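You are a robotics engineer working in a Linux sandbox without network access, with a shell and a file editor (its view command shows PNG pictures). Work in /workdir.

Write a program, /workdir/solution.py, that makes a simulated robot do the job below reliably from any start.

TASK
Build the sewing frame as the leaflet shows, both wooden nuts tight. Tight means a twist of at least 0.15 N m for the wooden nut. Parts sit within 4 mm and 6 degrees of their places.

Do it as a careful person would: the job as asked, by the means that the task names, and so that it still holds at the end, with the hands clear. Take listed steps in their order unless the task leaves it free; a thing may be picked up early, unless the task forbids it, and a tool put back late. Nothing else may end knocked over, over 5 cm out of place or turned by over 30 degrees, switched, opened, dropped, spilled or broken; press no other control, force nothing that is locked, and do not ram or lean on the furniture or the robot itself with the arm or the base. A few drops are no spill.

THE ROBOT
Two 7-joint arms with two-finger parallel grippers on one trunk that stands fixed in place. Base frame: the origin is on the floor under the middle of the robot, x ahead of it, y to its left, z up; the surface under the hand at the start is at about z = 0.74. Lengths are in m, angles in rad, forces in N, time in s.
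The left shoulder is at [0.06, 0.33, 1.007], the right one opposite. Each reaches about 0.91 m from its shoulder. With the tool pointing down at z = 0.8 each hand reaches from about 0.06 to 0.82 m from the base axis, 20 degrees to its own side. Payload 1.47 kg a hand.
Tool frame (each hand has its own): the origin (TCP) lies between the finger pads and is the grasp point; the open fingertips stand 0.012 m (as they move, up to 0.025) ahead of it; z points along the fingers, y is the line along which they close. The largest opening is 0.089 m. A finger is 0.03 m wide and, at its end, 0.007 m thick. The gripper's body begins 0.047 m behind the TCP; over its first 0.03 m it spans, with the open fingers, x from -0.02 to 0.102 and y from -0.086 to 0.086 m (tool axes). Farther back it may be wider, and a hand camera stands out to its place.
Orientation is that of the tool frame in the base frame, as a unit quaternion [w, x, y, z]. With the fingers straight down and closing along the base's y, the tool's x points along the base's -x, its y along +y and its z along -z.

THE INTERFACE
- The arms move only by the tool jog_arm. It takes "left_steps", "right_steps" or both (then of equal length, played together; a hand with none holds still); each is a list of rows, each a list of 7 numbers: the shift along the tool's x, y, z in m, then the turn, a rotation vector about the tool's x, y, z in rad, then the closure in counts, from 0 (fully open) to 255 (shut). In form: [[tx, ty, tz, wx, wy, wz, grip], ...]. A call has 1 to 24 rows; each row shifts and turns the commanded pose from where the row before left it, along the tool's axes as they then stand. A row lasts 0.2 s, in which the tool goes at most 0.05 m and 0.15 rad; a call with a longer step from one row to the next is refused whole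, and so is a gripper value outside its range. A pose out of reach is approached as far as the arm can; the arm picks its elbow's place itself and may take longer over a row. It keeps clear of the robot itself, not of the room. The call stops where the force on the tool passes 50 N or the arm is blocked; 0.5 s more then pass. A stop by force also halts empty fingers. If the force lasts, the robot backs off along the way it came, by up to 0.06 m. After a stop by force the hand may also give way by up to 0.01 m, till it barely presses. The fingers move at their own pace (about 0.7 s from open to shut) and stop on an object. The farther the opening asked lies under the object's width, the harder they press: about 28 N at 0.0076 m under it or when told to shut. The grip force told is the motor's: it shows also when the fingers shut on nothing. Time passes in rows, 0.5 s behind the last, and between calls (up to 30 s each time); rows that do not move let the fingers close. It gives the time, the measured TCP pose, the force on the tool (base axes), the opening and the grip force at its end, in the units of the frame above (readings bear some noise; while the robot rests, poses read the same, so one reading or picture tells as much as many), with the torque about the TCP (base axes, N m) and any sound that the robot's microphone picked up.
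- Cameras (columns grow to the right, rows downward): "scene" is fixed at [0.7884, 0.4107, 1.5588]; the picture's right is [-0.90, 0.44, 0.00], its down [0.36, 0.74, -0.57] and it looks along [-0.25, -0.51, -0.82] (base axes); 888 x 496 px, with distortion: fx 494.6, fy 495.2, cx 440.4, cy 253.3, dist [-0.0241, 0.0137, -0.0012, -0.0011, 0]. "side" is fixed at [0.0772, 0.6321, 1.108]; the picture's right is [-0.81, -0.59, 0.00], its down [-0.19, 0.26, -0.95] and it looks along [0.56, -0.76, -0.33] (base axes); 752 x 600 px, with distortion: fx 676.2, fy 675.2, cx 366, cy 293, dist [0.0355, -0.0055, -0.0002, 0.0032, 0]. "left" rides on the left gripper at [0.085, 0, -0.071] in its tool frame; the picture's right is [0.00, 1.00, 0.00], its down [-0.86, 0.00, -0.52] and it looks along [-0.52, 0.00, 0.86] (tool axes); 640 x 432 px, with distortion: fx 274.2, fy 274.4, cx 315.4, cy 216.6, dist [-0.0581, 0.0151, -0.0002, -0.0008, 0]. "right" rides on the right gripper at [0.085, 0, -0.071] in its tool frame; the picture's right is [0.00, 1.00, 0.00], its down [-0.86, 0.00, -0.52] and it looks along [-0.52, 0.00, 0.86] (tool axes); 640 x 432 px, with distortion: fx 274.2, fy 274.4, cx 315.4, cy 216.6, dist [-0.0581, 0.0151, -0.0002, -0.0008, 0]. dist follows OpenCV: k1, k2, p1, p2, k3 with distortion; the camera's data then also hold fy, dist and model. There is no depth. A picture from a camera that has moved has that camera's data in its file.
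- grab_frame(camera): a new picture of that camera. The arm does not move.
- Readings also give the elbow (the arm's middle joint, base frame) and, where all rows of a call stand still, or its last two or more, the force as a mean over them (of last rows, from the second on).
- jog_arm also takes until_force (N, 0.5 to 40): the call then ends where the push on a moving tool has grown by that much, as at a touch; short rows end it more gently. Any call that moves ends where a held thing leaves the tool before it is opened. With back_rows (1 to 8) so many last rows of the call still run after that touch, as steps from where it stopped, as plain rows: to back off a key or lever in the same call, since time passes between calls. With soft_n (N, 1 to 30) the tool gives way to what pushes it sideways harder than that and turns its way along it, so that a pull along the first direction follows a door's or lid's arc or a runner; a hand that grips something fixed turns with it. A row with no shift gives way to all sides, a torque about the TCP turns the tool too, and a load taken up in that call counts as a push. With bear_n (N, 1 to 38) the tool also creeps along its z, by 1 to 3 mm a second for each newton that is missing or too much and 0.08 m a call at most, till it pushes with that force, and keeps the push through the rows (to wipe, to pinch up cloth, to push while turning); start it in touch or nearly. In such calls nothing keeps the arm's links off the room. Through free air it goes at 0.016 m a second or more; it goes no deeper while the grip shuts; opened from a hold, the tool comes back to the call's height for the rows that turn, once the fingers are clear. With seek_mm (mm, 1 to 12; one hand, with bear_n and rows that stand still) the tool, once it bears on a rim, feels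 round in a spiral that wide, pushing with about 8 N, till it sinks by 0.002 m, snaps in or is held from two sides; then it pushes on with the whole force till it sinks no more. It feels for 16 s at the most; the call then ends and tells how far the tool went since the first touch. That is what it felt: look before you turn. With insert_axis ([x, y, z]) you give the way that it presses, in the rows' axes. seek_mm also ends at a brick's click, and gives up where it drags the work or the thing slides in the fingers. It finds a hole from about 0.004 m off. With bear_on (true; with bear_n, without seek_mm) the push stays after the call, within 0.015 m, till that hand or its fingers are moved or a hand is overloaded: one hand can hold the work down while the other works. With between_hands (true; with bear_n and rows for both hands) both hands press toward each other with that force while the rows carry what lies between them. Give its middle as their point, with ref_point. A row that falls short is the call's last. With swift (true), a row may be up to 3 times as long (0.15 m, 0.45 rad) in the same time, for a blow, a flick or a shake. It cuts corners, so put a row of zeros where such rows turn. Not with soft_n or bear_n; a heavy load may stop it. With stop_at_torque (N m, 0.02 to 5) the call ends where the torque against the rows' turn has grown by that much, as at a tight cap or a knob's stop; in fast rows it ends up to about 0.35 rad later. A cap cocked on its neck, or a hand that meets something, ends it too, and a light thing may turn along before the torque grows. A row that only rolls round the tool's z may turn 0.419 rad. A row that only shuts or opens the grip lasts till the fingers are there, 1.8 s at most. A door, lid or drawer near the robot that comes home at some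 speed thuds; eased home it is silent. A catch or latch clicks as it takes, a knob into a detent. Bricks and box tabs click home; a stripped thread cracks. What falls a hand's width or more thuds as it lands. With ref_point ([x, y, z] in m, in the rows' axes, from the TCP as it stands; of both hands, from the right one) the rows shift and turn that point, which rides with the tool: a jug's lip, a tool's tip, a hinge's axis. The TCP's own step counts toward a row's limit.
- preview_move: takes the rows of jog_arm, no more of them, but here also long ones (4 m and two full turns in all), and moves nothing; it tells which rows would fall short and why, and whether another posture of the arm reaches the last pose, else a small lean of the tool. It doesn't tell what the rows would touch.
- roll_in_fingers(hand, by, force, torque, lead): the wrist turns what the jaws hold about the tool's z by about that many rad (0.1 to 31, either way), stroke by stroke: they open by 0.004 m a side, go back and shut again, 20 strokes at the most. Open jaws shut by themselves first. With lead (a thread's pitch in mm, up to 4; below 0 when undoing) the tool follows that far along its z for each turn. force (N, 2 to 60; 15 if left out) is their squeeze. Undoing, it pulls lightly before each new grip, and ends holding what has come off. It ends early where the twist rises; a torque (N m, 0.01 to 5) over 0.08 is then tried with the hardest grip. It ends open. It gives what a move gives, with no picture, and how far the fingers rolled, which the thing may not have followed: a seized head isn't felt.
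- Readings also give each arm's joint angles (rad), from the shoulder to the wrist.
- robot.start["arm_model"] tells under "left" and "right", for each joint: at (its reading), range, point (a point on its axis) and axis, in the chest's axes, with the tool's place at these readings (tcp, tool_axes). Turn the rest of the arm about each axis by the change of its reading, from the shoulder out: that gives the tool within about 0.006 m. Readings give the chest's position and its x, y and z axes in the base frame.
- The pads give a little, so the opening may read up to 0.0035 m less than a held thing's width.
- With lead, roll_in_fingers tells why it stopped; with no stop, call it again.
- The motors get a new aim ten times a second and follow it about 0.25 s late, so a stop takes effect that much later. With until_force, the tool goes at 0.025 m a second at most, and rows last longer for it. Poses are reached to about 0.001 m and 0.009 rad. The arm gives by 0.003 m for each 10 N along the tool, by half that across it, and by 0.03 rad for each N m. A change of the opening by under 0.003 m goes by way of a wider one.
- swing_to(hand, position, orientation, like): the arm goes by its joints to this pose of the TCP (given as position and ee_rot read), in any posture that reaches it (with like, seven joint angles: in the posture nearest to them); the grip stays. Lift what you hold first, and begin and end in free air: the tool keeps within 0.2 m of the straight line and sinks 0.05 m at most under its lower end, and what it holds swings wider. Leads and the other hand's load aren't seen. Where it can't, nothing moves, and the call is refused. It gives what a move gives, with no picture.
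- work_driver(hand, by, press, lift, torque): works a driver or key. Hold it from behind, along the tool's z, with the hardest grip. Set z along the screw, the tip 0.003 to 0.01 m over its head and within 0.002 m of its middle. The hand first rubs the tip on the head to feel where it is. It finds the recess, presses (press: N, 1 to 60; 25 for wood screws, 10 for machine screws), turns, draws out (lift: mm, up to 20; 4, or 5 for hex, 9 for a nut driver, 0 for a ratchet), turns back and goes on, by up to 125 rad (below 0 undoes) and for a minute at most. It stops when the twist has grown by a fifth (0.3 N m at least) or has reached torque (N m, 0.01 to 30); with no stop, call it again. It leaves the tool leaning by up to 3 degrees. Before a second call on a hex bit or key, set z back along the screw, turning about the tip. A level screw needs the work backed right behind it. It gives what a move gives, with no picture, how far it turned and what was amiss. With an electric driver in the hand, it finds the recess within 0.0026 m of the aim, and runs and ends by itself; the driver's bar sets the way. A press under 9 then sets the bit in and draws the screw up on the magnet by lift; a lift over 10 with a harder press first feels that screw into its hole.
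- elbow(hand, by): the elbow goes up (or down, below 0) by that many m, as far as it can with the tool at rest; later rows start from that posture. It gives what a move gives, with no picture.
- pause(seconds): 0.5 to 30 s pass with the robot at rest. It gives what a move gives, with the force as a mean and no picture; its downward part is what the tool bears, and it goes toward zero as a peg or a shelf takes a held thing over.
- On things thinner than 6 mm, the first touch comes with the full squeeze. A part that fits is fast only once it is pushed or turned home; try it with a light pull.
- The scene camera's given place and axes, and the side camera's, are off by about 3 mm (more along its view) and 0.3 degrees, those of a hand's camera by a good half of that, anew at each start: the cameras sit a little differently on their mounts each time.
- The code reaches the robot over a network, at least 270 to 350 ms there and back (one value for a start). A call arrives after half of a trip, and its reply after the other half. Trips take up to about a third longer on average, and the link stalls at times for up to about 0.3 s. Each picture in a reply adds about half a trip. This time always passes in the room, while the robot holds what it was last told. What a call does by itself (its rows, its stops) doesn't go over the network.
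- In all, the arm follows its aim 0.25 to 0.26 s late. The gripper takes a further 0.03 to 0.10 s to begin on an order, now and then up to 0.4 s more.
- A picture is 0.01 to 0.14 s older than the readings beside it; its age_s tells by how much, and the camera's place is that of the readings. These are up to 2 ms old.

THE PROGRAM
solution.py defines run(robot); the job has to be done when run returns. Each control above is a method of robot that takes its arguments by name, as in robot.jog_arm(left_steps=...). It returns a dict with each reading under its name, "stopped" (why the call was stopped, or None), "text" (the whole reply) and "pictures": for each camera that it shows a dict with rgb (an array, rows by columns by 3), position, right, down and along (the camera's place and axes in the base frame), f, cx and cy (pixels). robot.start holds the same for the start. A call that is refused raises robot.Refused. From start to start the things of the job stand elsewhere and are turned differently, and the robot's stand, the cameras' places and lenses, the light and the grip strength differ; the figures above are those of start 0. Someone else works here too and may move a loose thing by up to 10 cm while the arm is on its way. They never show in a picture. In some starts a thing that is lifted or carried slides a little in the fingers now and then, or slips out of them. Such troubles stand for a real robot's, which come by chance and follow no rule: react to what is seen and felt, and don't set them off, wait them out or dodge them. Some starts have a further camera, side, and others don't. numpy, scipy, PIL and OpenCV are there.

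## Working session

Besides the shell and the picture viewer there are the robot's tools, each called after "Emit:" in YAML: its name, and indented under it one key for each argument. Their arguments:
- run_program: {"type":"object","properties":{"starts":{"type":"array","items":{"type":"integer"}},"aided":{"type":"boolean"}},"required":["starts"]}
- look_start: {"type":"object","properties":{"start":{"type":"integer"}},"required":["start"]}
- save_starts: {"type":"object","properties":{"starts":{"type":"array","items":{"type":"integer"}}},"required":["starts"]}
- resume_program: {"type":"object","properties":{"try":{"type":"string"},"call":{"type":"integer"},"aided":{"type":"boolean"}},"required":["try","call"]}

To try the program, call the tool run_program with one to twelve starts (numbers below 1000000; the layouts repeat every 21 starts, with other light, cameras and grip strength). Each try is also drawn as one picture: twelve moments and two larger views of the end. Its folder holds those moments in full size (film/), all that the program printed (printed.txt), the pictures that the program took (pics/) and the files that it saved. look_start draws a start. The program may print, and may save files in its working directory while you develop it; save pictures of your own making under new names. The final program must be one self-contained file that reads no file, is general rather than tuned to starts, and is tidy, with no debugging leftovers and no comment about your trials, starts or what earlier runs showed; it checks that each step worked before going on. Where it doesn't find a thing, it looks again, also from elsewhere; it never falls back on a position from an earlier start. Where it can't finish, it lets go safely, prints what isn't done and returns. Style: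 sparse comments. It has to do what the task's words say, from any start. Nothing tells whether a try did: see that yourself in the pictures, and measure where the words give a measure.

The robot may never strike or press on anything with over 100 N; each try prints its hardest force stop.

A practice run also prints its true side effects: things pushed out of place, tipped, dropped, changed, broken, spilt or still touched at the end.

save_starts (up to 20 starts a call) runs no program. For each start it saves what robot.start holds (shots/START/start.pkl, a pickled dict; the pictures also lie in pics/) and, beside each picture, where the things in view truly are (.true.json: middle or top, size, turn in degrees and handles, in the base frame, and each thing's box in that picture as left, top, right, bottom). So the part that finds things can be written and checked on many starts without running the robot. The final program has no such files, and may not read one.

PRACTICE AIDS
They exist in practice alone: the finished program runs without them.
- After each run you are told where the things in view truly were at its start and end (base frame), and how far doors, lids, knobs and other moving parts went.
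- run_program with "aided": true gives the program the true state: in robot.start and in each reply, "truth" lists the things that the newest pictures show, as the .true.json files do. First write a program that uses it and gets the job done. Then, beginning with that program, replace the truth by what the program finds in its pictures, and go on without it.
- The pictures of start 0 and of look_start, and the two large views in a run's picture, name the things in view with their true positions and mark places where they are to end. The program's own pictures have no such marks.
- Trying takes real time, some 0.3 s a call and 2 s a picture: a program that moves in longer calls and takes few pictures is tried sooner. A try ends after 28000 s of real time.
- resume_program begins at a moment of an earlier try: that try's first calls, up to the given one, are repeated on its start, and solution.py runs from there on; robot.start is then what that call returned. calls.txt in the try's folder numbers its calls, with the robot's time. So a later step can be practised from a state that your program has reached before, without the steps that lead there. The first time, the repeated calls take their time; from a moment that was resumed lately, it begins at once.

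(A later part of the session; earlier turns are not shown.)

View /workdir/v/a.png

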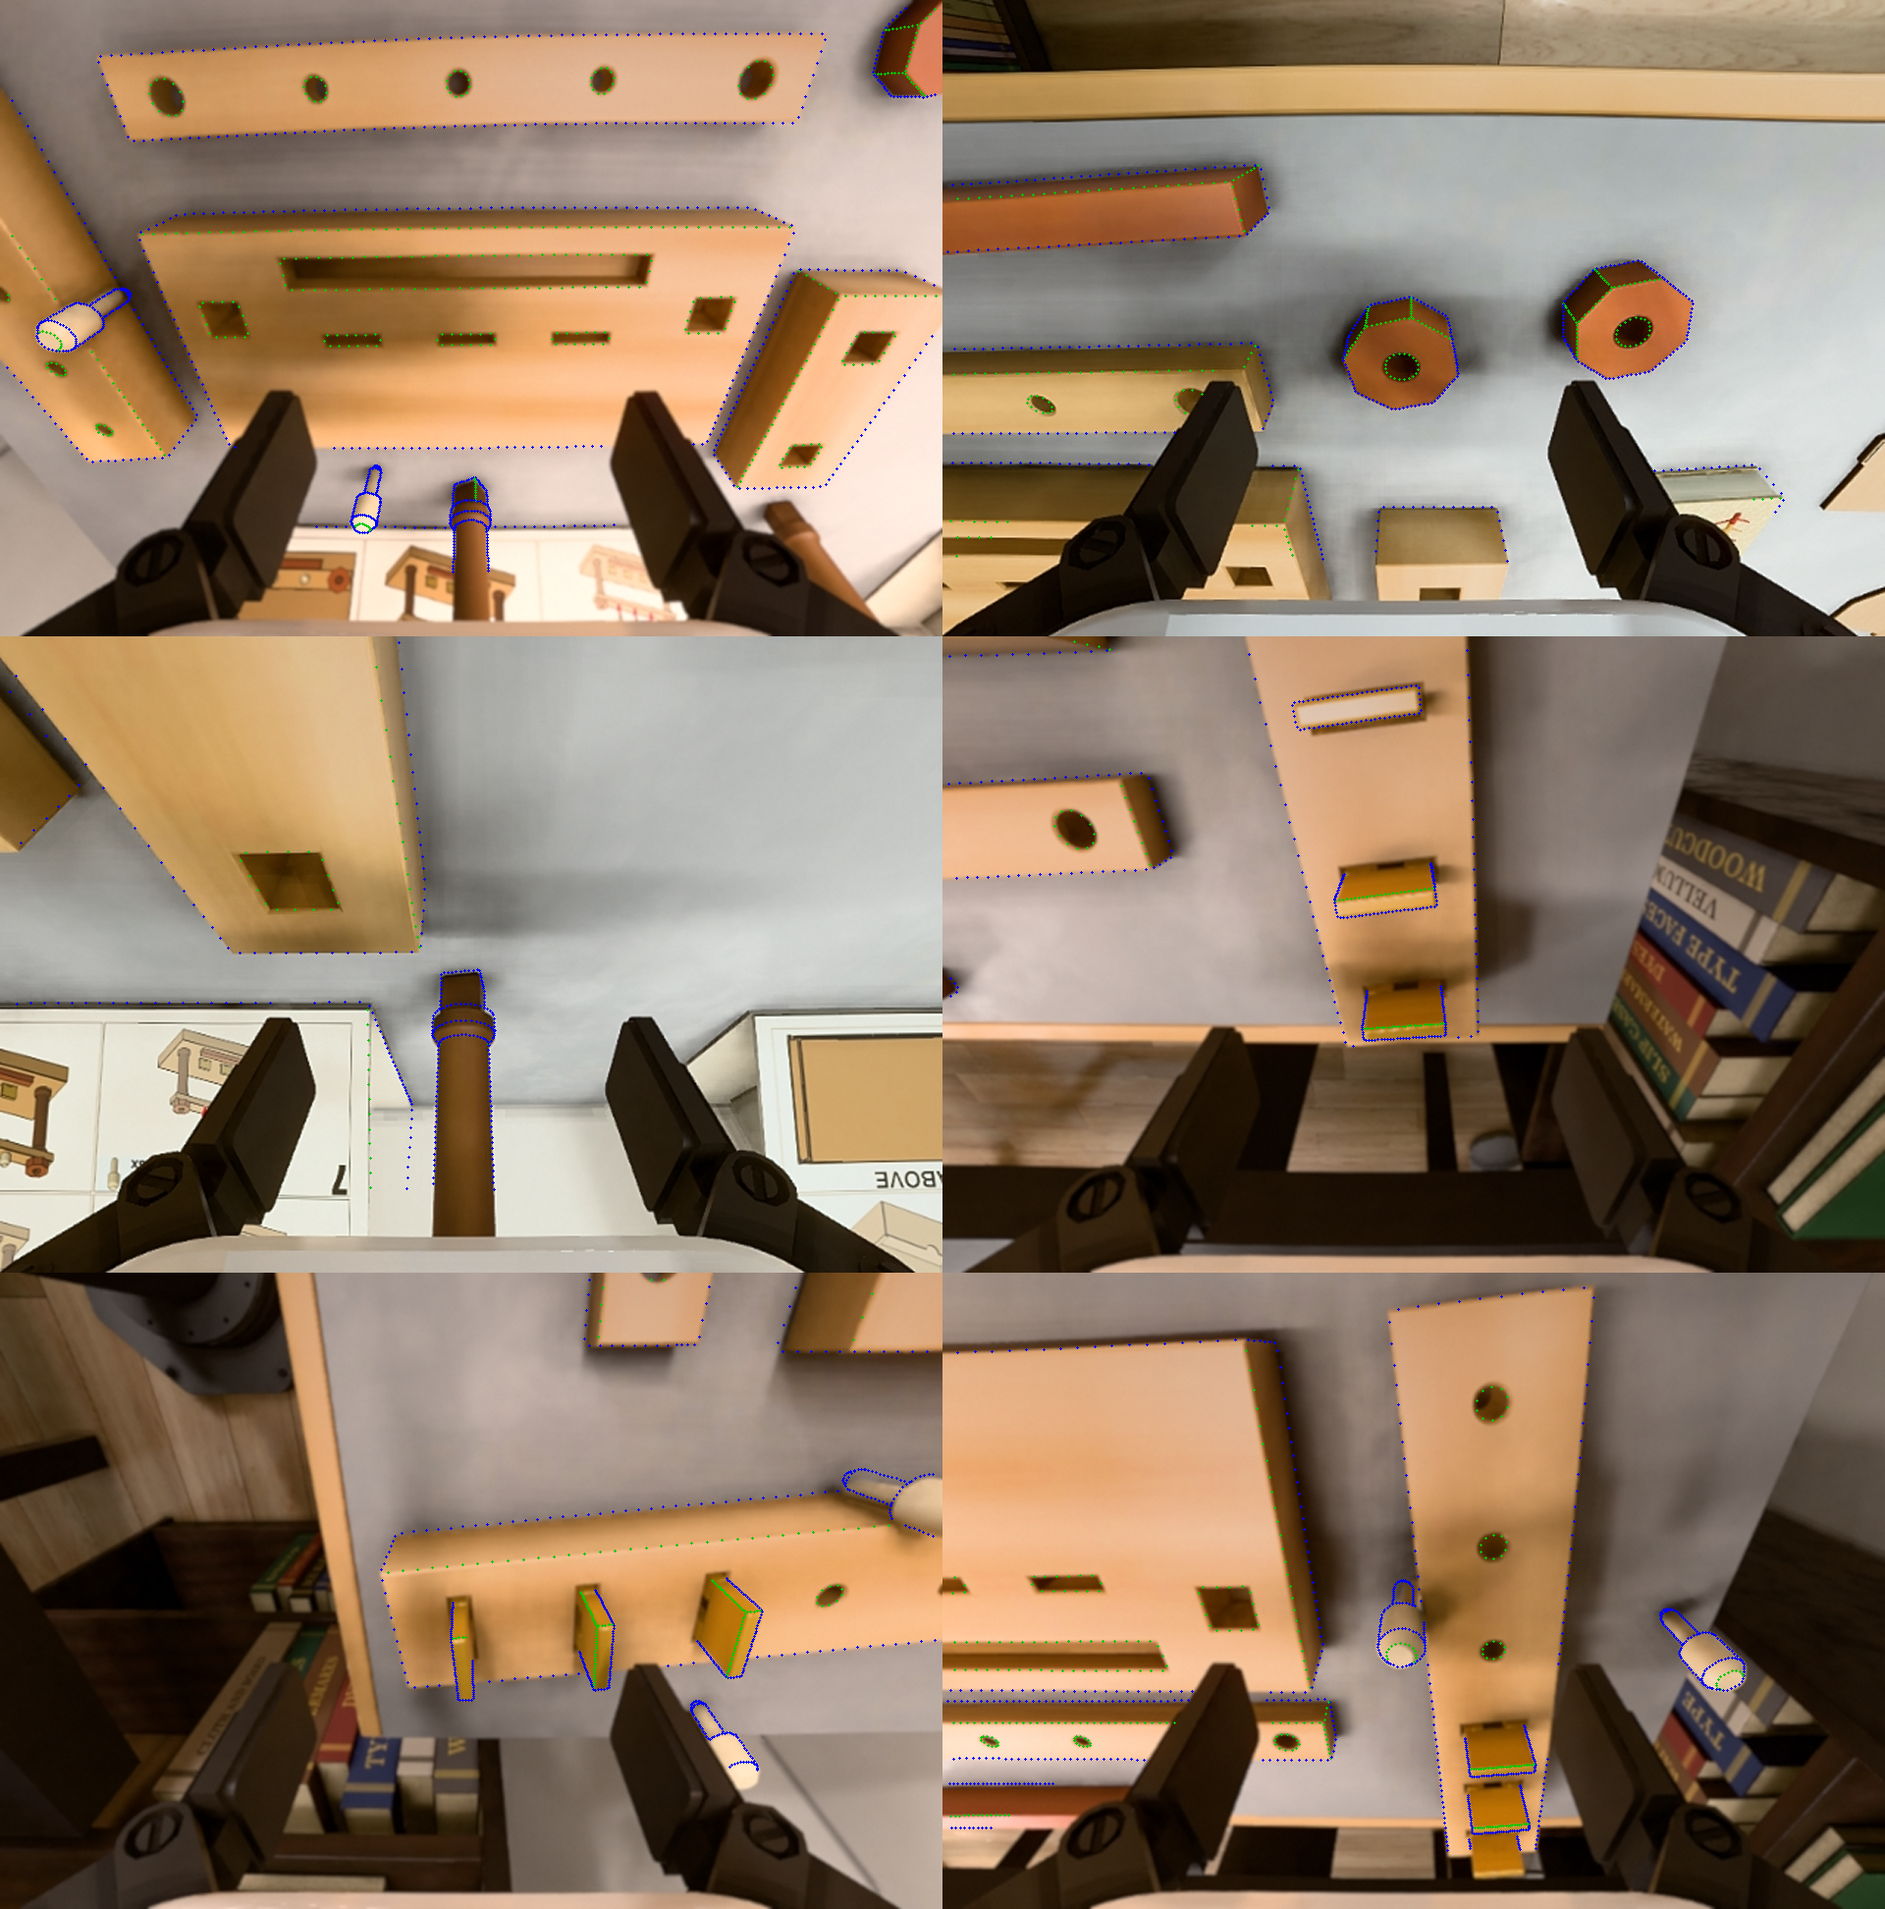

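```bash
cd /workdir && ls -la && cat src/a_geom.py
```

```text
total 76
drwxr-xr-x  8 agent agent 4096 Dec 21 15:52 .
drwxr-xr-x 22 root  root  4096 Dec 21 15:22 ..
-rw-r--r--  1 agent agent 2172 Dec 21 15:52 dev.py
-rw-r--r--  1 agent agent 1348 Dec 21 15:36 exp1.py
-rw-r--r--  1 agent agent 2321 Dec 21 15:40 exp2.py
-rw-r--r--  1 agent agent 1079 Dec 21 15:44 exp3.py
-rw-r--r--  1 agent agent 1242 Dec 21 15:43 geo.py
-rw-r--r--  1 agent agent 3495 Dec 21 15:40 lib0.py
drwxr-xr-x  2 agent agent 4096 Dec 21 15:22 pics
drwxr-xr-x 26 agent agent 4096 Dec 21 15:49 runs
drwxr-xr-x 42 agent agent 4096 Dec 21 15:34 shots
-rw-r--r--  1 agent agent 4596 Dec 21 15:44 solution.py
drwxr-xr-x  2 agent agent 4096 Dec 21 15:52 src
drwxr-xr-x  3 agent agent 4096 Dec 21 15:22 start0
-rw-r--r--  1 agent agent 1235 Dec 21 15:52 t1.py
-rw-r--r--  1 agent agent  317 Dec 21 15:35 tr.py
drwxr-xr-x  2 agent agent 4096 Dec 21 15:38 v
"""Builds the sewing frame: gate strip, keys, uprights, crossbar, nuts, cord pegs.

The parts are found with the hand cameras by fitting their models to picture edges.
Grips and paths are searched in a collision model of the arms and the table.
"""
import itertools

import cv2
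import numpy as np
from scipy import ndimage
from scipy.spatial.transform import Rotation

MM = 0.001
TABLE = 0.74
HANDS = ("left", "right")
X, Y, Z = np.eye(3)


# ---------------------------------------------------------------- poses

def unit(v):
    return v / (np.linalg.norm(v, axis=-1, keepdims=True) + 1e-12)


def rotation(vector):
    return Rotation.from_rotvec(vector).as_matrix()


def rotvec(matrix):
    return Rotation.from_matrix(matrix).as_rotvec()


def pose(position=(0, 0, 0), axes=None):
    T = np.eye(4)
    T[:3, 3] = position
    if axes is not None:
        T[:3, :3] = axes
    return T


def level(x, y, z, yaw=0.0):
    return pose((x, y, z), rotation(Z * yaw))


def inverse(T):
    return pose(-T[:3, :3].T @ T[:3, 3], T[:3, :3].T)


def carry(T, points):
    return points @ T[:3, :3].T + T[:3, 3]


def shifted(T, shift):
    return pose(T[:3, 3] + shift, T[:3, :3])


def twisted(T, twist, pivot):
    turn = rotation(twist[3:])
    return pose(pivot + turn @ (T[:3, 3] - pivot) + twist[:3], turn @ T[:3, :3])


def yaw_of(T):
    return np.arctan2(T[1, 0], T[0, 0])


def lean_of(T):
    return np.arccos(np.clip(T[2, 2], -1, 1))


def wrap(angle, period=2 * np.pi):
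    return (angle + period / 2) % period - period / 2


def tool_axes(yaw, lean=0.0, roll=0.0):
    """Fingers down, the camera toward yaw; lean swings the fingertips that way."""
    return rotation(Z * yaw) @ rotation(-Y * lean) @ rotation(X * roll) @ np.diag([1.0, -1, -1])


# ---------------------------------------------------------------- part models (mm)

FACETS = 20


def ring(radius, z, x=0.0, y=0.0, sides=FACETS):
    a = 2 * np.pi * np.arange(sides) / sides
    return np.c_[x + radius * np.cos(a), y + radius * np.sin(a), np.full(sides, z)] * MM


def oblong(length, width, z, x=0.0, y=0.0):
    signs = np.array([[1, 1], [-1, 1], [-1, -1], [1, -1]]) / 2
    return np.c_[signs * [length, width] + [x, y], np.full(4, z)] * MM


def box(length, width, low, high, x=0.0, y=0.0):
    return oblong(length, width, low, x, y), oblong(length, width, high, x, y)


def lathe(*profile):
    return [(ring(*a), ring(*b)) for a, b in zip(profile, profile[1:]) if a[1] != b[1]]


class Shape:
    """Convex solids, each between two rings of corners, and the rims of holes in the top."""

    def __init__(self, solids, holes=(), spacing=2.0):
        self.solids = solids
        self.holes = holes
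        self.corners = np.vstack([np.vstack(s) for s in solids])
        self.middle = (self.corners.min(0) + self.corners.max(0)) / 2
        self.size = np.ptp(self.corners, axis=0)
        self.planes = np.zeros((len(solids), FACETS + 2, 4))
        edges = []
        for k, (low, high) in enumerate(solids):
            sides = unit(np.cross(np.roll(low, -1, 0) - low, high - low))
            normals = np.vstack([sides, -Z, Z])
            offsets = np.einsum("ij,ij->i", normals, np.vstack([low, low[0], high[0]]))
            self.planes[k] = np.resize(np.c_[normals, offsets], (FACETS + 2, 4))
            for i, side in enumerate(sides):
                edges += [(low[i - 1], low[i], sides[i - 1], -Z, 0), (high[i - 1], high[i], sides[i - 1], Z, 1),
                          (low[i], high[i], sides[i - 1], side, int(len(low) < FACETS))]
        edges += [(rim[i - 1], rim[i], Z, Z, 2) for rim in holes for i in range(len(rim))]
        rows = []
        for a, b, one, other, crease in edges:
            n = max(1, round(np.linalg.norm(b - a) / (spacing * MM)))
            rows += [np.r_[a + (b - a) * (i + 0.5) / n, unit(b - a), one, other, crease] for i in range(n)]
        self.edges = np.array(rows)


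SOCKETS = [(-115, -22), (115, -22)]
KEY_SLOTS = [(-55, -10), (0, -10), (55, -10)]
GATE_SLOT = (0, -45)
PEG_HOLES = [(-55, 0), (0, 0), (55, 0)]
STUD_HOLES = [(-115, 0), (115, 0)]
KEY_STORE = [(0, -110), (0, -66), (0, -22)]

SHAPES = {
    "bed": Shape([box(280, 130, 0, 30)],
                 [oblong(161.5, 15.5, 30, *GATE_SLOT)] + [oblong(19.5, 19.5, 30, *p) for p in SOCKETS]
                 + [oblong(27.5, 6.5, 30, *p) for p in KEY_SLOTS], 5),
    "crossbar": Shape([box(274, 30, 0, 16)],
                      [ring(6.7, 16, *p, 12) for p in STUD_HOLES] + [ring(4.5, 16, *p, 12) for p in PEG_HOLES], 4),
    "peg block": Shape([box(52, 270, 0, 34)], [ring(4.6, 34, 0, y, 10) for y in (22, 66, 110)], 5),
    "upright block": Shape([box(60, 140, 0, 30)], [oblong(20, 20, 30, 0, y) for y in (-40, 40)], 5),
    "book": Shape([box(52, 74, 0, 18)], spacing=4),
    "leaflet": Shape([(oblong(420, 193, 0), oblong(420, 4, 265, 0, 94.5))], spacing=8),
    "strip": Shape([box(160, 14, 0, 22)], spacing=3),
    "key": Shape([box(26, 5, 0, 38)], spacing=1),
    "nut": Shape([(ring(20, 0, sides=8), ring(20, 14, sides=8))], [ring(5.7, 14)], 1.5),
    "peg": Shape(lathe((2.6, 0), (4, 3), (4, 26), (8, 26), (8, 42), (5, 46)), spacing=1.5),
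    "upright": Shape([box(18, 18, 0, 20)] + lathe((14, 20), (14, 28), (11, 33), (11, 128), (15, 134), (15, 140),
                                                  (5.4, 140), (5.4, 172), (4.6, 176))),
}


class Part:
    def __init__(self, kind, T, shape=None):
        self.kind = kind
        self.T = T
        self.shape = shape or SHAPES[kind]
        self.done = False

    @property
    def middle(self):
        return carry(self.T, self.shape.middle)

    def planes(self):
        normals = self.shape.planes[..., :3] @ self.T[:3, :3].T
        return normals, self.shape.planes[..., 3] + normals @ self.T[:3, 3]

    def distance(self, points):
        """Distance of points from the surface (a lower bound near corners), below 0 inside."""
        normals, offsets = self.planes()
        return (points @ normals.reshape(-1, 3).T - offsets.ravel()).reshape(
            *points.shape[:-1], *offsets.shape).max(-1).min(-1)

    def hides(self, eye, points, grow):
        normals, offsets = self.planes()
        room = offsets + grow - normals @ eye
        pace = ((points - eye) @ normals.reshape(-1, 3).T).reshape(-1, *offsets.shape)
        t = room / np.where(np.abs(pace) < 1e-12, 1e-12, pace)
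        enter = np.where(pace < 0, t, 0).max(-1)
        leave = np.where(pace >= 0, t, 1).min(-1)
        return (enter < np.minimum(leave, 1)).any(-1)


def fingertip(gap):
    """How far the fingertips stand ahead of the TCP."""
    return np.sqrt(0.055 ** 2 - (gap / 2 - 0.009) ** 2) - 0.030


def finger_shape(gap):
    tip, half = fingertip(gap) / MM, gap / 2 / MM
    solids = [box(50, 110, -100, -44)]
    for s in (-1, 1):
        solids += [box(31, 4, tip - 38, tip, 0, s * (half + 2)),
                   (oblong(20, 12, tip - 38, 0, s * (half + 6)), oblong(18, 7, tip - 4, 0, s * (half + 3.5))),
                   (oblong(30, 40 + half / 2, tip - 72, 0, s * (20 + half * 0.75)),
                    oblong(30, 20, tip - 38, 0, s * (half + 11)))]
    return Shape(solids, spacing=100)
```

```bash
cd /workdir && cat src/b_fit.py && cat dev.py && cat lib0.py
```

```text
# ---------------------------------------------------------------- pictures and edge fitting

class View:
    """A picture with its camera. Hand cameras share a mount correction that calibrate() learns."""

    def __init__(self, picture, mount, fingers=None):
        self.rgb = picture["rgb"].astype(np.float32)
        axes = Rotation.from_matrix(np.c_[picture["right"], picture["down"], picture["along"]]).as_matrix()
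        self.given = pose(picture["position"], axes)
        self.focal = np.array([picture["f"], picture.get("fy", picture["f"])])
        self.centre = np.array([picture["cx"], picture["cy"]])
        self.lens = np.asarray(picture.get("dist", np.zeros(5)), float)
        self.mount = mount
        self.fingers = fingers
        r, g, b = cv2.split(cv2.GaussianBlur(self.rgb, (0, 0), 0.7))
        self.features = cv2.merge([0.3 * r + 0.5 * g + 0.2 * b, 1.3 * (r - b), 1.3 * (r - 2 * g + b)])

    @property
    def T(self):
        return self.given @ self.mount

    @property
    def eye(self):
        return self.T[:3, 3]

    def project(self, points):
        T = self.T
        local = (points - T[:3, 3]) @ T[:3, :3]
        flat = np.clip(local[..., :2] / np.maximum(local[..., 2:], 1e-3), -2.5, 2.5)
        x, y = flat[..., 0], flat[..., 1]
        k1, k2, p1, p2, k3 = self.lens
        rr = x * x + y * y
        gain = 1 + rr * (k1 + rr * (k2 + rr * k3))
        bent = np.stack([x * gain + 2 * p1 * x * y + p2 * (rr + 2 * x * x),
                         y * gain + p1 * (rr + 2 * y * y) + 2 * p2 * x * y], -1)
        return np.where(local[..., 2:] > 0.01, bent * self.focal + self.centre, -1e3)

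    def inside(self, pixels, border=3):
        size = np.array(self.rgb.shape[1::-1])
        return ((pixels > border) & (pixels < size - 1 - border)).all(-1)

    def sample(self, image, pixels):
        flat = pixels.reshape(-1, pixels.shape[-2], 2).astype(np.float32)
        values = cv2.remap(image, flat, None, cv2.INTER_LINEAR, borderMode=cv2.BORDER_REPLICATE)
        return values.reshape(pixels.shape[:-1] + image.shape[2:])

    def sees(self, points, covers, grow=1.5 * MM):
        seen = self.inside(self.project(points))
        for cover in [*covers, *([self.fingers] if self.fingers else [])]:
            if seen.any() and self.near_rays(cover, points[seen]):
                seen[seen] = ~cover.hides(self.eye, points[seen], grow)
        return seen

    def near_rays(self, part, points):
        rays, to = points - self.eye, part.middle - self.eye
        t = np.clip(rays @ to / (rays * rays).sum(1), 0, 1)
        return np.linalg.norm(rays * t[:, None] - to, axis=1).min() < np.linalg.norm(part.shape.size) / 2 + 3 * MM


class Edges:
    """The edges of a part that a view should show, and the picture's contrast across them."""
    STEP = 0.5

    def __init__(self, view, part, covers, reach):
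        self.view, self.part = view, part
        table, R = part.shape.edges, part.T[:3, :3]
        points = carry(part.T, table[:, :3])
        sight = unit(view.eye - points)
        one, other = (((table[:, k:k + 3] @ R.T) * sight).sum(1) for k in (6, 9))
        outline = (one > 0) != (other > 0)
        keep = outline | ((table[:, 12] > 0) & (one > 0.1) & (other > 0.1))
        keep[keep] = ~part.hides(view.eye, points[keep], -0.15 * MM)
        keep[keep] = view.sees(points[keep], [c for c in covers if c is not part])
        self.local, self.outline = table[keep, :3], outline[keep]
        points, along = points[keep], table[keep, 3:6] @ R.T
        self.pixels = view.project(points)
        tangent = view.project(points + along * MM) - self.pixels
        spacing = np.linalg.norm(tangent, axis=1)
        tangent = unit(tangent)
        self.normal = tangent[:, ::-1] * [1, -1]
        self.weight = np.where(self.outline, 1.0, np.where(table[keep, 12] == 2, 0.7, 0.4)) * np.minimum(spacing, 1)
        self.offsets = np.arange(-reach, reach + 0.1, self.STEP)
        self.points = points
        if not len(points):
            self.contrast = np.zeros((0, len(self.offsets)))
            return
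        line = np.arange(-reach - 1, reach + 1.1, self.STEP)
        grid = self.pixels[:, None] + line[:, None] * self.normal[:, None]
        left, centre, right = (view.sample(view.features, grid + k * tangent[:, None]) for k in (-1.2, 0, 1.2))
        profile = (left + centre + right) / 3
        across = np.linalg.norm(profile[:, 4:] - profile[:, :-4], axis=-1)
        astray = np.linalg.norm(left - right, axis=-1)[:, 2:-2] / 1.2
        scale = np.maximum(profile[..., 0].max(1, keepdims=True), 60)
        self.contrast = np.maximum(across - 0.5 * astray, 0) / scale

    def slopes(self, moves, pivot):
        """Pixels across each edge for a unit of each twist."""
        flows = moves[:, None, :3] + np.cross(moves[:, None, 3:], self.points - pivot)
        return (((self.view.project(self.points + 1e-4 * flows) - self.pixels) * self.normal).sum(-1) / 1e-4).T

    def nearest(self, sigma):
        """Offset to the likeliest picture edge, and how much it is worth."""
        c = self.contrast
        peak = np.zeros_like(c, bool)
        peak[:, 1:-1] = (c[:, 1:-1] >= c[:, :-2]) & (c[:, 1:-1] > c[:, 2:])
        merit = peak * c * np.exp(-0.5 * (self.offsets / sigma) ** 2)
        rows, best = np.arange(len(c)), np.clip(merit.argmax(1), 1, len(self.offsets) - 2)
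        a, b, d = (c[rows, best + k] for k in (-1, 0, 1))
        offset = self.offsets[best] + self.STEP * np.clip(0.5 * (a - d) / (a - 2 * b + d - 1e-9), -1, 1)
        return offset, peak[rows, best] * b * b / (b * b + 0.04 ** 2)


def moves(shifts=(), turns=()):
    """Twists that a fit may use: (direction, likely error) pairs of shifts and of turns."""
    return np.array([np.r_[d * s, 0, 0, 0] for d, s in shifts] + [np.r_[0, 0, 0, d * s] for d, s in turns])


def on_table(shift, turn=0.0):
    return moves([(X, shift), (Y, shift)], [(Z, turn)] if turn else [])


def snap(part, views, covers, freedom, pivot):
    """Tries all poses within the first three twists and takes the one with most edge contrast."""
    freedom = freedom[:3]
    probes = [Edges(v, part, covers, 1) for v in views]
    reaches = [np.abs(e.slopes(freedom, pivot)).max(0, initial=0) for e in probes]
    steps = np.clip(np.ceil(np.max(reaches, 0) / 1.2), 1, 14 if len(freedom) > 2 else 40).astype(int)
    grid = np.array(list(itertools.product(*[np.linspace(-1, 1, 2 * n + 1) for n in steps])), np.float32)
    score = np.zeros(len(grid))
    for view, reach in zip(views, reaches):
        e = Edges(view, part, covers, int(min(reach.sum() + 2, 70)))
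        pick = slice(None, None, 1 + len(e.points) // 250)
        if len(e.points):
            merit = ndimage.maximum_filter1d(e.contrast[pick] / (e.contrast[pick] + 0.1), 3)
            merit = (merit - merit.mean(1, keepdims=True)) * e.weight[pick, None] * pick.step
            at = (e.slopes(freedom, pivot)[pick].astype(np.float32) @ grid.T - e.offsets[0]) / e.STEP
            at = np.clip(np.rint(at).astype(np.int32), 0, merit.shape[1] - 1)
            score += np.take_along_axis(merit, at, 1).sum(0)
    score -= 0.04 * score.max() * (grid ** 2).sum(1)
    part.T = twisted(part.T, grid[score.argmax()] @ freedom, pivot)


def fit(part, views, covers, freedom, pivot=None, search=True):
    """Moves a part onto its picture edges. Returns the share of its outline that was found."""
    pivot = part.middle if pivot is None else pivot
    if search:
        snap(part, views, covers, freedom, pivot)
    total, found = np.zeros(len(freedom)), 0.0
    for sigma in (2.5, 1.8, 1.3, 1.0, 1.0):
        A, b, hits, count = np.eye(len(freedom)) * 4, -4 * total, 0.0, 0.0
        for view in views:
            e = Edges(view, part, covers, 5)
            offset, worth = e.nearest(1.5 * sigma)
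            weight = e.weight * worth / (1 + (offset / (0.7 * sigma)) ** 2) ** 2
            J = e.slopes(freedom, pivot)
            A, b = A + J.T @ (J * weight[:, None]), b + J.T @ (weight * offset)
            hits += (e.weight * worth * (np.abs(offset) < 1.3))[e.outline].sum()
            count += e.weight[e.outline].sum()
        step = np.linalg.solve(A, b)
        total += step
        part.T = twisted(part.T, step @ freedom, pivot)
        found = hits / max(count, 15)
    return found


def calibrate(parts, views, covers):
    """Fits level parts and the mounts of the cameras that saw them, all at once."""
    mounts = list({id(v.mount): v.mount for v in views}.values())
    errors = np.array([2 * MM] * 3 + [0.004] * 3)
    freedom = on_table(0.02, 0.1)
    size = 6 * len(mounts) + 3 * len(parts)
    for sigma in (3.0, 2.5, 2.0, 1.5, 1.2, 1.0, 1.0):
        A, b = np.eye(size) * 4, np.zeros(size)
        for m, mount in enumerate(mounts):
            b[6 * m:6 * m + 6] = -4 * np.r_[mount[:3, 3], rotvec(mount[:3, :3])] / errors
        for view, (k, part) in itertools.product(views, enumerate(parts)):
            e = Edges(view, part, covers, 7)
            offset, worth = e.nearest(1.5 * sigma)
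            weight = e.weight * worth / (1 + (offset / (0.7 * sigma)) ** 2) ** 2
            axes = view.T[:3, :3].T
            m = next(i for i, mount in enumerate(mounts) if mount is view.mount)
            J = np.zeros((len(offset), size))
            J[:, 6 * m:6 * m + 6] = -e.slopes(moves(zip(axes, errors[:3]), zip(axes, errors[3:])), view.eye)
            J[:, 6 * len(mounts) + 3 * k:][:, :3] = e.slopes(freedom, part.middle)
            A, b = A + J.T @ (J * weight[:, None]), b + J.T @ (weight * offset)
        step = np.linalg.solve(A, b)
        for m, mount in enumerate(mounts):
            change = step[6 * m:6 * m + 6] * errors
            mount[:] = mount @ pose(change[:3], rotation(change[3:]))
        for k, part in enumerate(parts):
            part.T = twisted(part.T, step[6 * len(mounts) + 3 * k:][:3] @ freedom, part.middle)
import glob, pickle, os, json
for f in sorted(glob.glob('/workdir/src/[a-y]_*.py')): exec(compile(open(f).read(), f, 'exec'))
NAMES={'frame bed':'bed','gate strip':'strip','sewing key':'key','cord peg':'peg','wooden nut':'nut','miniature book':'book','frame leaflet':'leaflet'}
def true_parts(truth):
    out=[]
    for t in truth:
        k=NAMES.get(t['name'],t['name'])
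        if k not in SHAPES: continue
        R=rotation(Z*np.radians(t['yaw']))
        p=Part(k,pose(np.array(t['centre'])-R@SHAPES[k].middle,R)); p.tilt=t['tilt']; out.append(p)
    return out
def merge_truth(log):
    out=[]
    for e in log:
        for t in e['truth'] or []:
            if 'size' in t and not any(o['name']==t['name'] and np.linalg.norm(np.subtract(o['centre'],t['centre']))<0.005 for o in out): out.append(t)
    return out
def q2R(q): return Rotation.from_quat([q[1],q[2],q[3],q[0]]).as_matrix()
def log_views(log,mounts=None):
    mounts=mounts or {h:np.eye(4) for h in('left','right','scene','side')}
    V=[]
    for e in log:
        h=e['hand']; f=None
        if h in HANDS: f=Part('fingers',pose(e['last'][h+'_position'],q2R(e['last'][h+'_ee_rot'])),finger_shape(e['last'][h+'_gripper_width']))
        v=View(e['pic'],mounts[h],f); v.tag=e['tag']; v.hand=h; V.append(v)
    return V,mounts
def draw(view,parts,covers=None,s=2,crop=None):
    im=cv2.resize(view.rgb[:,:,::-1].astype(np.uint8),None,fx=s,fy=s,interpolation=cv2.INTER_CUBIC)
    for p in parts:
        e=Edges(view,p,covers if covers is not None else parts,1)
        for u,o in zip(e.pixels,e.outline):
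            cv2.circle(im,tuple(np.rint((u+0.5)*s-0.5).astype(int)),1,(255,0,0) if o else (0,200,0),-1)
    if crop is not None:
        c=np.rint(view.project(crop[0])*s).astype(int); r=crop[1]
        im=cv2.copyMakeBorder(im,r,r,r,r,0); c=np.clip(c,0,[im.shape[1]-2*r,im.shape[0]-2*r]); im=im[c[1]:c[1]+2*r,c[0]:c[0]+2*r]
    return im
def tile(L,n):
    L=list(L)
    while len(L)%n: L.append(np.zeros_like(L[0]))
    return np.vstack([np.hstack(L[i:i+n]) for i in range(0,len(L),n)])
SURVEYS=sorted(glob.glob('/workdir/runs/00[67]_*/log.pkl'))
np.set_printoptions(suppress=True,linewidth=160)
import numpy as np, time, pickle
from scipy.spatial.transform import Rotation as Rot
def quat2R(q): return Rot.from_quat([q[1],q[2],q[3],q[0]]).as_matrix()
def rz(a): return Rot.from_rotvec([0,0,a]).as_matrix()
DOWN=np.array([[-1.,0,0],[0,1,0],[0,0,-1]])
def down(yaw=0,pitch=0,roll=0):
    return rz(yaw)@Rot.from_rotvec([0,-pitch,0]).as_matrix()@Rot.from_rotvec([roll,0,0]).as_matrix()@DOWN
class B:
    def __init__(s,robot):
        s.r=robot; s.last=robot.start; s.g={'left':0,'right':0}; s.n=0; s.log=[]
    def pose(s,h): return np.array(s.last[h+'_position']),quat2R(s.last[h+'_ee_rot'])
    def rows(s,h,p1,R1,step=0.04,rstep=0.14,g=None):
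        p0,R0=s.pose(h)
        if g is not None: s.g[h]=g
        w=Rot.from_matrix(R0.T@R1).as_rotvec()
        n=int(max(1,np.ceil(np.linalg.norm(p1-p0)/step),np.ceil(np.linalg.norm(w)/rstep)))
        out=[];R=R0
        for i in range(n):
            out.append([*(R.T@(p1-p0)/n),*(w/n),s.g[h]]); R=R@Rot.from_rotvec(w/n).as_matrix()
        return [[float(x) for x in r] for r in out]
    def move(s,h,p1,R1=None,step=0.04,g=None,**kw):
        if R1 is None: R1=s.pose(h)[1]
        rows=s.rows(h,np.array(p1,float),R1,step,g=g)
        for i in range(0,len(rows),24):
            t=time.time()
            s.last=s.r.jog_arm(**{h+'_steps':rows[i:i+24]},**kw)
            p,R=s.pose(h)
            print('move',h,'err',np.round((p-p1)*1000,1),np.round(Rot.from_matrix(R@R1.T).as_rotvec(),4),'F',s.last[h+'_force'],'M',s.last[h+'_moment'],'w',s.last[h+'_gripper_width'],s.last[h+'_grip_force'],s.last['stopped'],'t',s.last['t'],'q',s.last[h+'_joint angles'],'el',s.last[h+'_elbow'])
            if s.last['stopped']: break
        return s.last
    def pic(s,h,tag=''):
        t=time.time()
        r=s.r.grab_frame(camera=h)
        s.log.append(dict(tag=tag,hand=h,pic=r['pictures'][h],last={k:v for k,v in s.last.items() if k!='pictures'},truth=r.get('truth')))
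        
        return r
    def save(s): pickle.dump(s.log,open('log.pkl','wb'))
class Kin:
    def __init__(s,robot,h):
        m=robot.start['arm_model'][h]
        C=np.array(robot.start['chest axes']).T; c=np.array(robot.start['chest position'])
        s.at=np.array(m['at']); s.lim=np.array(m['range'])
        s.pt=np.array(m['point'])@C.T+c; s.ax=np.array(m['axis'])@C.T; s.ax/=np.linalg.norm(s.ax,axis=1)[:,None]
        s.tcp=C@np.array(m['tcp'])+c; s.R=C@np.array(m['tool_axes']).T
    def fk(s,q):
        R=np.eye(3);t=np.zeros(3);P=[];A=[]
        Rs=Rot.from_rotvec(s.ax*(q-s.at)[:,None]).as_matrix()
        for i in range(7):
            P.append(R@s.pt[i]+t);A.append(R@s.ax[i])
            t=t+R@(s.pt[i]-Rs[i]@s.pt[i]);R=R@Rs[i]
        return R@s.tcp+t,R@s.R,np.array(P),np.array(A)
    def ik(s,p,R):
        d=p-s.pt[0]; sg=s.ax[0][2]
        best=None
        for q7 in (-2,0,2):
            q=np.array([sg*np.arctan2(d[1],d[0]),0.1,0,1.4,0,1.2,q7])
            for it in range(60):
                p1,R1,P,A=s.fk(q)
                e=np.r_[p-p1,Rot.from_matrix(R@R1.T).as_rotvec()]
                J=np.vstack([np.cross(A,p1-P).T,A.T]);J[:,2]=0
                dq=J.T@np.linalg.solve(J@J.T+1e-4*np.eye(6),e)
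                q=np.clip(q+dq/max(1,abs(dq).max()/0.4),s.lim[:,0],s.lim[:,1])
                if np.linalg.norm(e)<1e-4:break
            if best is None or np.linalg.norm(e)<best[0]-1e-4: best=(np.linalg.norm(e),q)
        return best
def R2quat(R):
    x,y,z,w=Rot.from_matrix(R).as_quat(); return [float(w),float(x),float(y),float(z)]
```

```bash
cd /workdir && cat t1.py exp3.py tr.py geo.py; ls runs runs/006_start42 runs/006_start42/pics start0/pics shots/0; cat runs/006_start42/calls.txt
```

```text
from dev import *
import time
l4=pickle.load(open('runs/004_start0/log.pkl','rb'));l5=pickle.load(open('runs/005_start0/log.pkl','rb'))
V,M=log_views(l4+l5)
for v in V[::3]:
    c=inverse(v.fingers.T)@v.given; print(v.hand,(c[:3,3]*1000).round(2),rotvec(c[:3,:3]).round(4))
P=true_parts(merge_truth(l4))
big=[p for p in P if p.kind in('bed','crossbar','peg block','upright block')]
t=time.time()
calibrate(big,V,P); calibrate(big,V,P); print(time.time()-t)
for h in HANDS: print(h,(M[h][:3,3]*1000).round(2),rotvec(M[h][:3,:3]).round(4))
for p in big: print(p.kind,(p.middle*1000).round(2),np.degrees(yaw_of(p.T)).round(2))
bed=big[0];T0=bed.T.copy()
for i,v in enumerate(V):
    if len(Edges(v,bed,P,1).points)<100: continue
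    bed.T=T0.copy(); q=fit(bed,[v],P,on_table(.005,.03))
    print(i,v.hand,v.tag,round(q,2),((bed.T-T0)[:2,3]*1000).round(2),np.degrees(yaw_of(bed.T)-yaw_of(T0)).round(2))
bed.T=T0
for p in P:
    if p not in big:
        t=time.time();T0=p.T.copy(); q=fit(p,V,P,on_table(.004,0 if p.kind=='peg' else .1)); print(p.kind,round(q,2),((p.T-T0)[:2,3]*1000).round(2),np.degrees(yaw_of(p.T)-yaw_of(T0)).round(2),round(time.time()-t,2))
cv2.imwrite('v/a.png',tile([draw(V[i],P,s=1.5) for i in (2,7,9,17,18,21)],2))
def run(robot):
    b=B(robot); K={h:Kin(robot,h) for h in('left','right')}
    bed=[t for t in robot.start['truth'] if t['name']=='frame bed'][0]['centre']
    for c,p in robot.start['pictures'].items(): b.log.append(dict(tag='start',hand=c,pic=p,last={k:v for k,v in robot.start.items() if k!='pictures'},truth=robot.start['truth']))
    def pose(h,dx,dy,pitch):
        s=1 if h=='left' else -1
        R=Rot.from_rotvec([0,-pitch,0]).as_matrix()@down(np.pi)
        return np.array([bed[0]+dx,bed[1]+s*dy,1.12])-R@[0.085,0,-0.071],R
    for h in ('left','right'):
        p,R=pose(h,-0.1,0.2,0.35)
        e,q=K[h].ik(p,R)
        try:
            b.last=robot.swing_to(hand=h,position=list(p),orientation=R2quat(R),like=[float(x) for x in q])
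        except robot.Refused as ex: print('REFUSED',ex); return
        print('swing',h,q.round(2),b.last[h+'_joint angles'],b.last['stopped'])
    for h in ('left','right'): b.pic(h,'near')
    for h in ('left','right'):
        p,R=pose(h,0.08,0.17,0.35); b.move(h,p,R)
    for h in ('left','right'): b.pic(h,'far')
    b.save()
import json,glob
def truth(s):
    out=[]
    for f in sorted(glob.glob(f'/workdir/shots/{s}/pics/*.true.json')):
        for t in json.load(open(f))['things']:
            if not any(o['name']==t['name'] and o.get('centre')==t.get('centre') for o in out): out.append(t)
    return sorted(out,key=lambda t:t['name'])
import numpy as np, cv2, pickle
from scipy.spatial.transform import Rotation as Rot
def proj(p,X):
    d=np.asarray(X)-p['position']
    z=d@p['along']; x=d@p['right']/z; y=d@p['down']/z
    k1,k2,p1,p2,k3=p['dist']; r2=x*x+y*y; f=1+k1*r2+k2*r2*r2
    return np.stack([p['f']*(x*f+2*p1*x*y+p2*(r2+2*x*x))+p['cx'],p['fy']*(y*f+p1*(r2+2*y*y)+2*p2*x*y)+p['cy']],-1)
def rect(p,o,ex,ey,xr,yr,s=5,grid=10):
    xs=np.arange(xr[0],xr[1],1/s); ys=np.arange(yr[0],yr[1],1/s)
    X=np.array(o)+xs[None,:,None]*np.array(ex)/1000+ys[:,None,None]*np.array(ey)/1000
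    uv=proj(p,X).astype(np.float32)
    im=cv2.remap(p['rgb'][:,:,::-1].copy(),uv[...,0],uv[...,1],cv2.INTER_CUBIC)
    if grid:
        for x in range(int(np.ceil(xr[0]/grid))*grid,int(xr[1]),grid):
            for y in range(int(np.ceil(yr[0]/grid))*grid,int(yr[1]),grid):
                cv2.circle(im,(int((x-xr[0])*s),int((y-yr[0])*s)),1,(255,0,0),-1)
            cv2.putText(im,str(x),(int((x-xr[0])*s)-8,10),0,0.35,(0,0,0),1)
        for y in range(int(np.ceil(yr[0]/grid))*grid,int(yr[1]),grid): cv2.putText(im,str(y),(0,int((y-yr[0])*s)+3),0,0.35,(0,0,0),1)
    return im
def ax(deg): a=np.radians(deg); return np.array([np.cos(a),np.sin(a),0]),np.array([-np.sin(a),np.cos(a),0])
runs:
003_start7
004_start0
005_start0
006_start42
006_start43
006_start44
006_start45
006_start46
006_start47
006_start48
006_start49
006_start50
006_start51
006_start52
007_start53
007_start54
007_start55
007_start56
007_start57
007_start58
007_start59
007_start60
007_start61
007_start62

runs/006_start42:
calls.txt
film
film.png
log.pkl
pics
printed.txt
solution.py

runs/006_start42/pics:
000_left.json
000_left.png
000_right.json
000_right.png
000_scene.json
000_scene.png
000_side.json
000_side.png
004_left.json
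004_left.png
005_right.json
005_right.png
009_left.json
009_left.png
010_right.json
010_right.png

shots/0:
pics
start.pkl

start0/pics:
000_left.json
000_left.png
000_right.json
000_right.png
000_scene.json
000_scene.png
000_side.json
000_side.png
1 4.5 s swing_to
2 8.7 s swing_to
3 9.0 s grab_frame
4 9.4 s grab_frame
5 12.1 s jog_arm
6 14.7 s jog_arm
7 14.9 s grab_frame
8 15.4 s grab_frame
```

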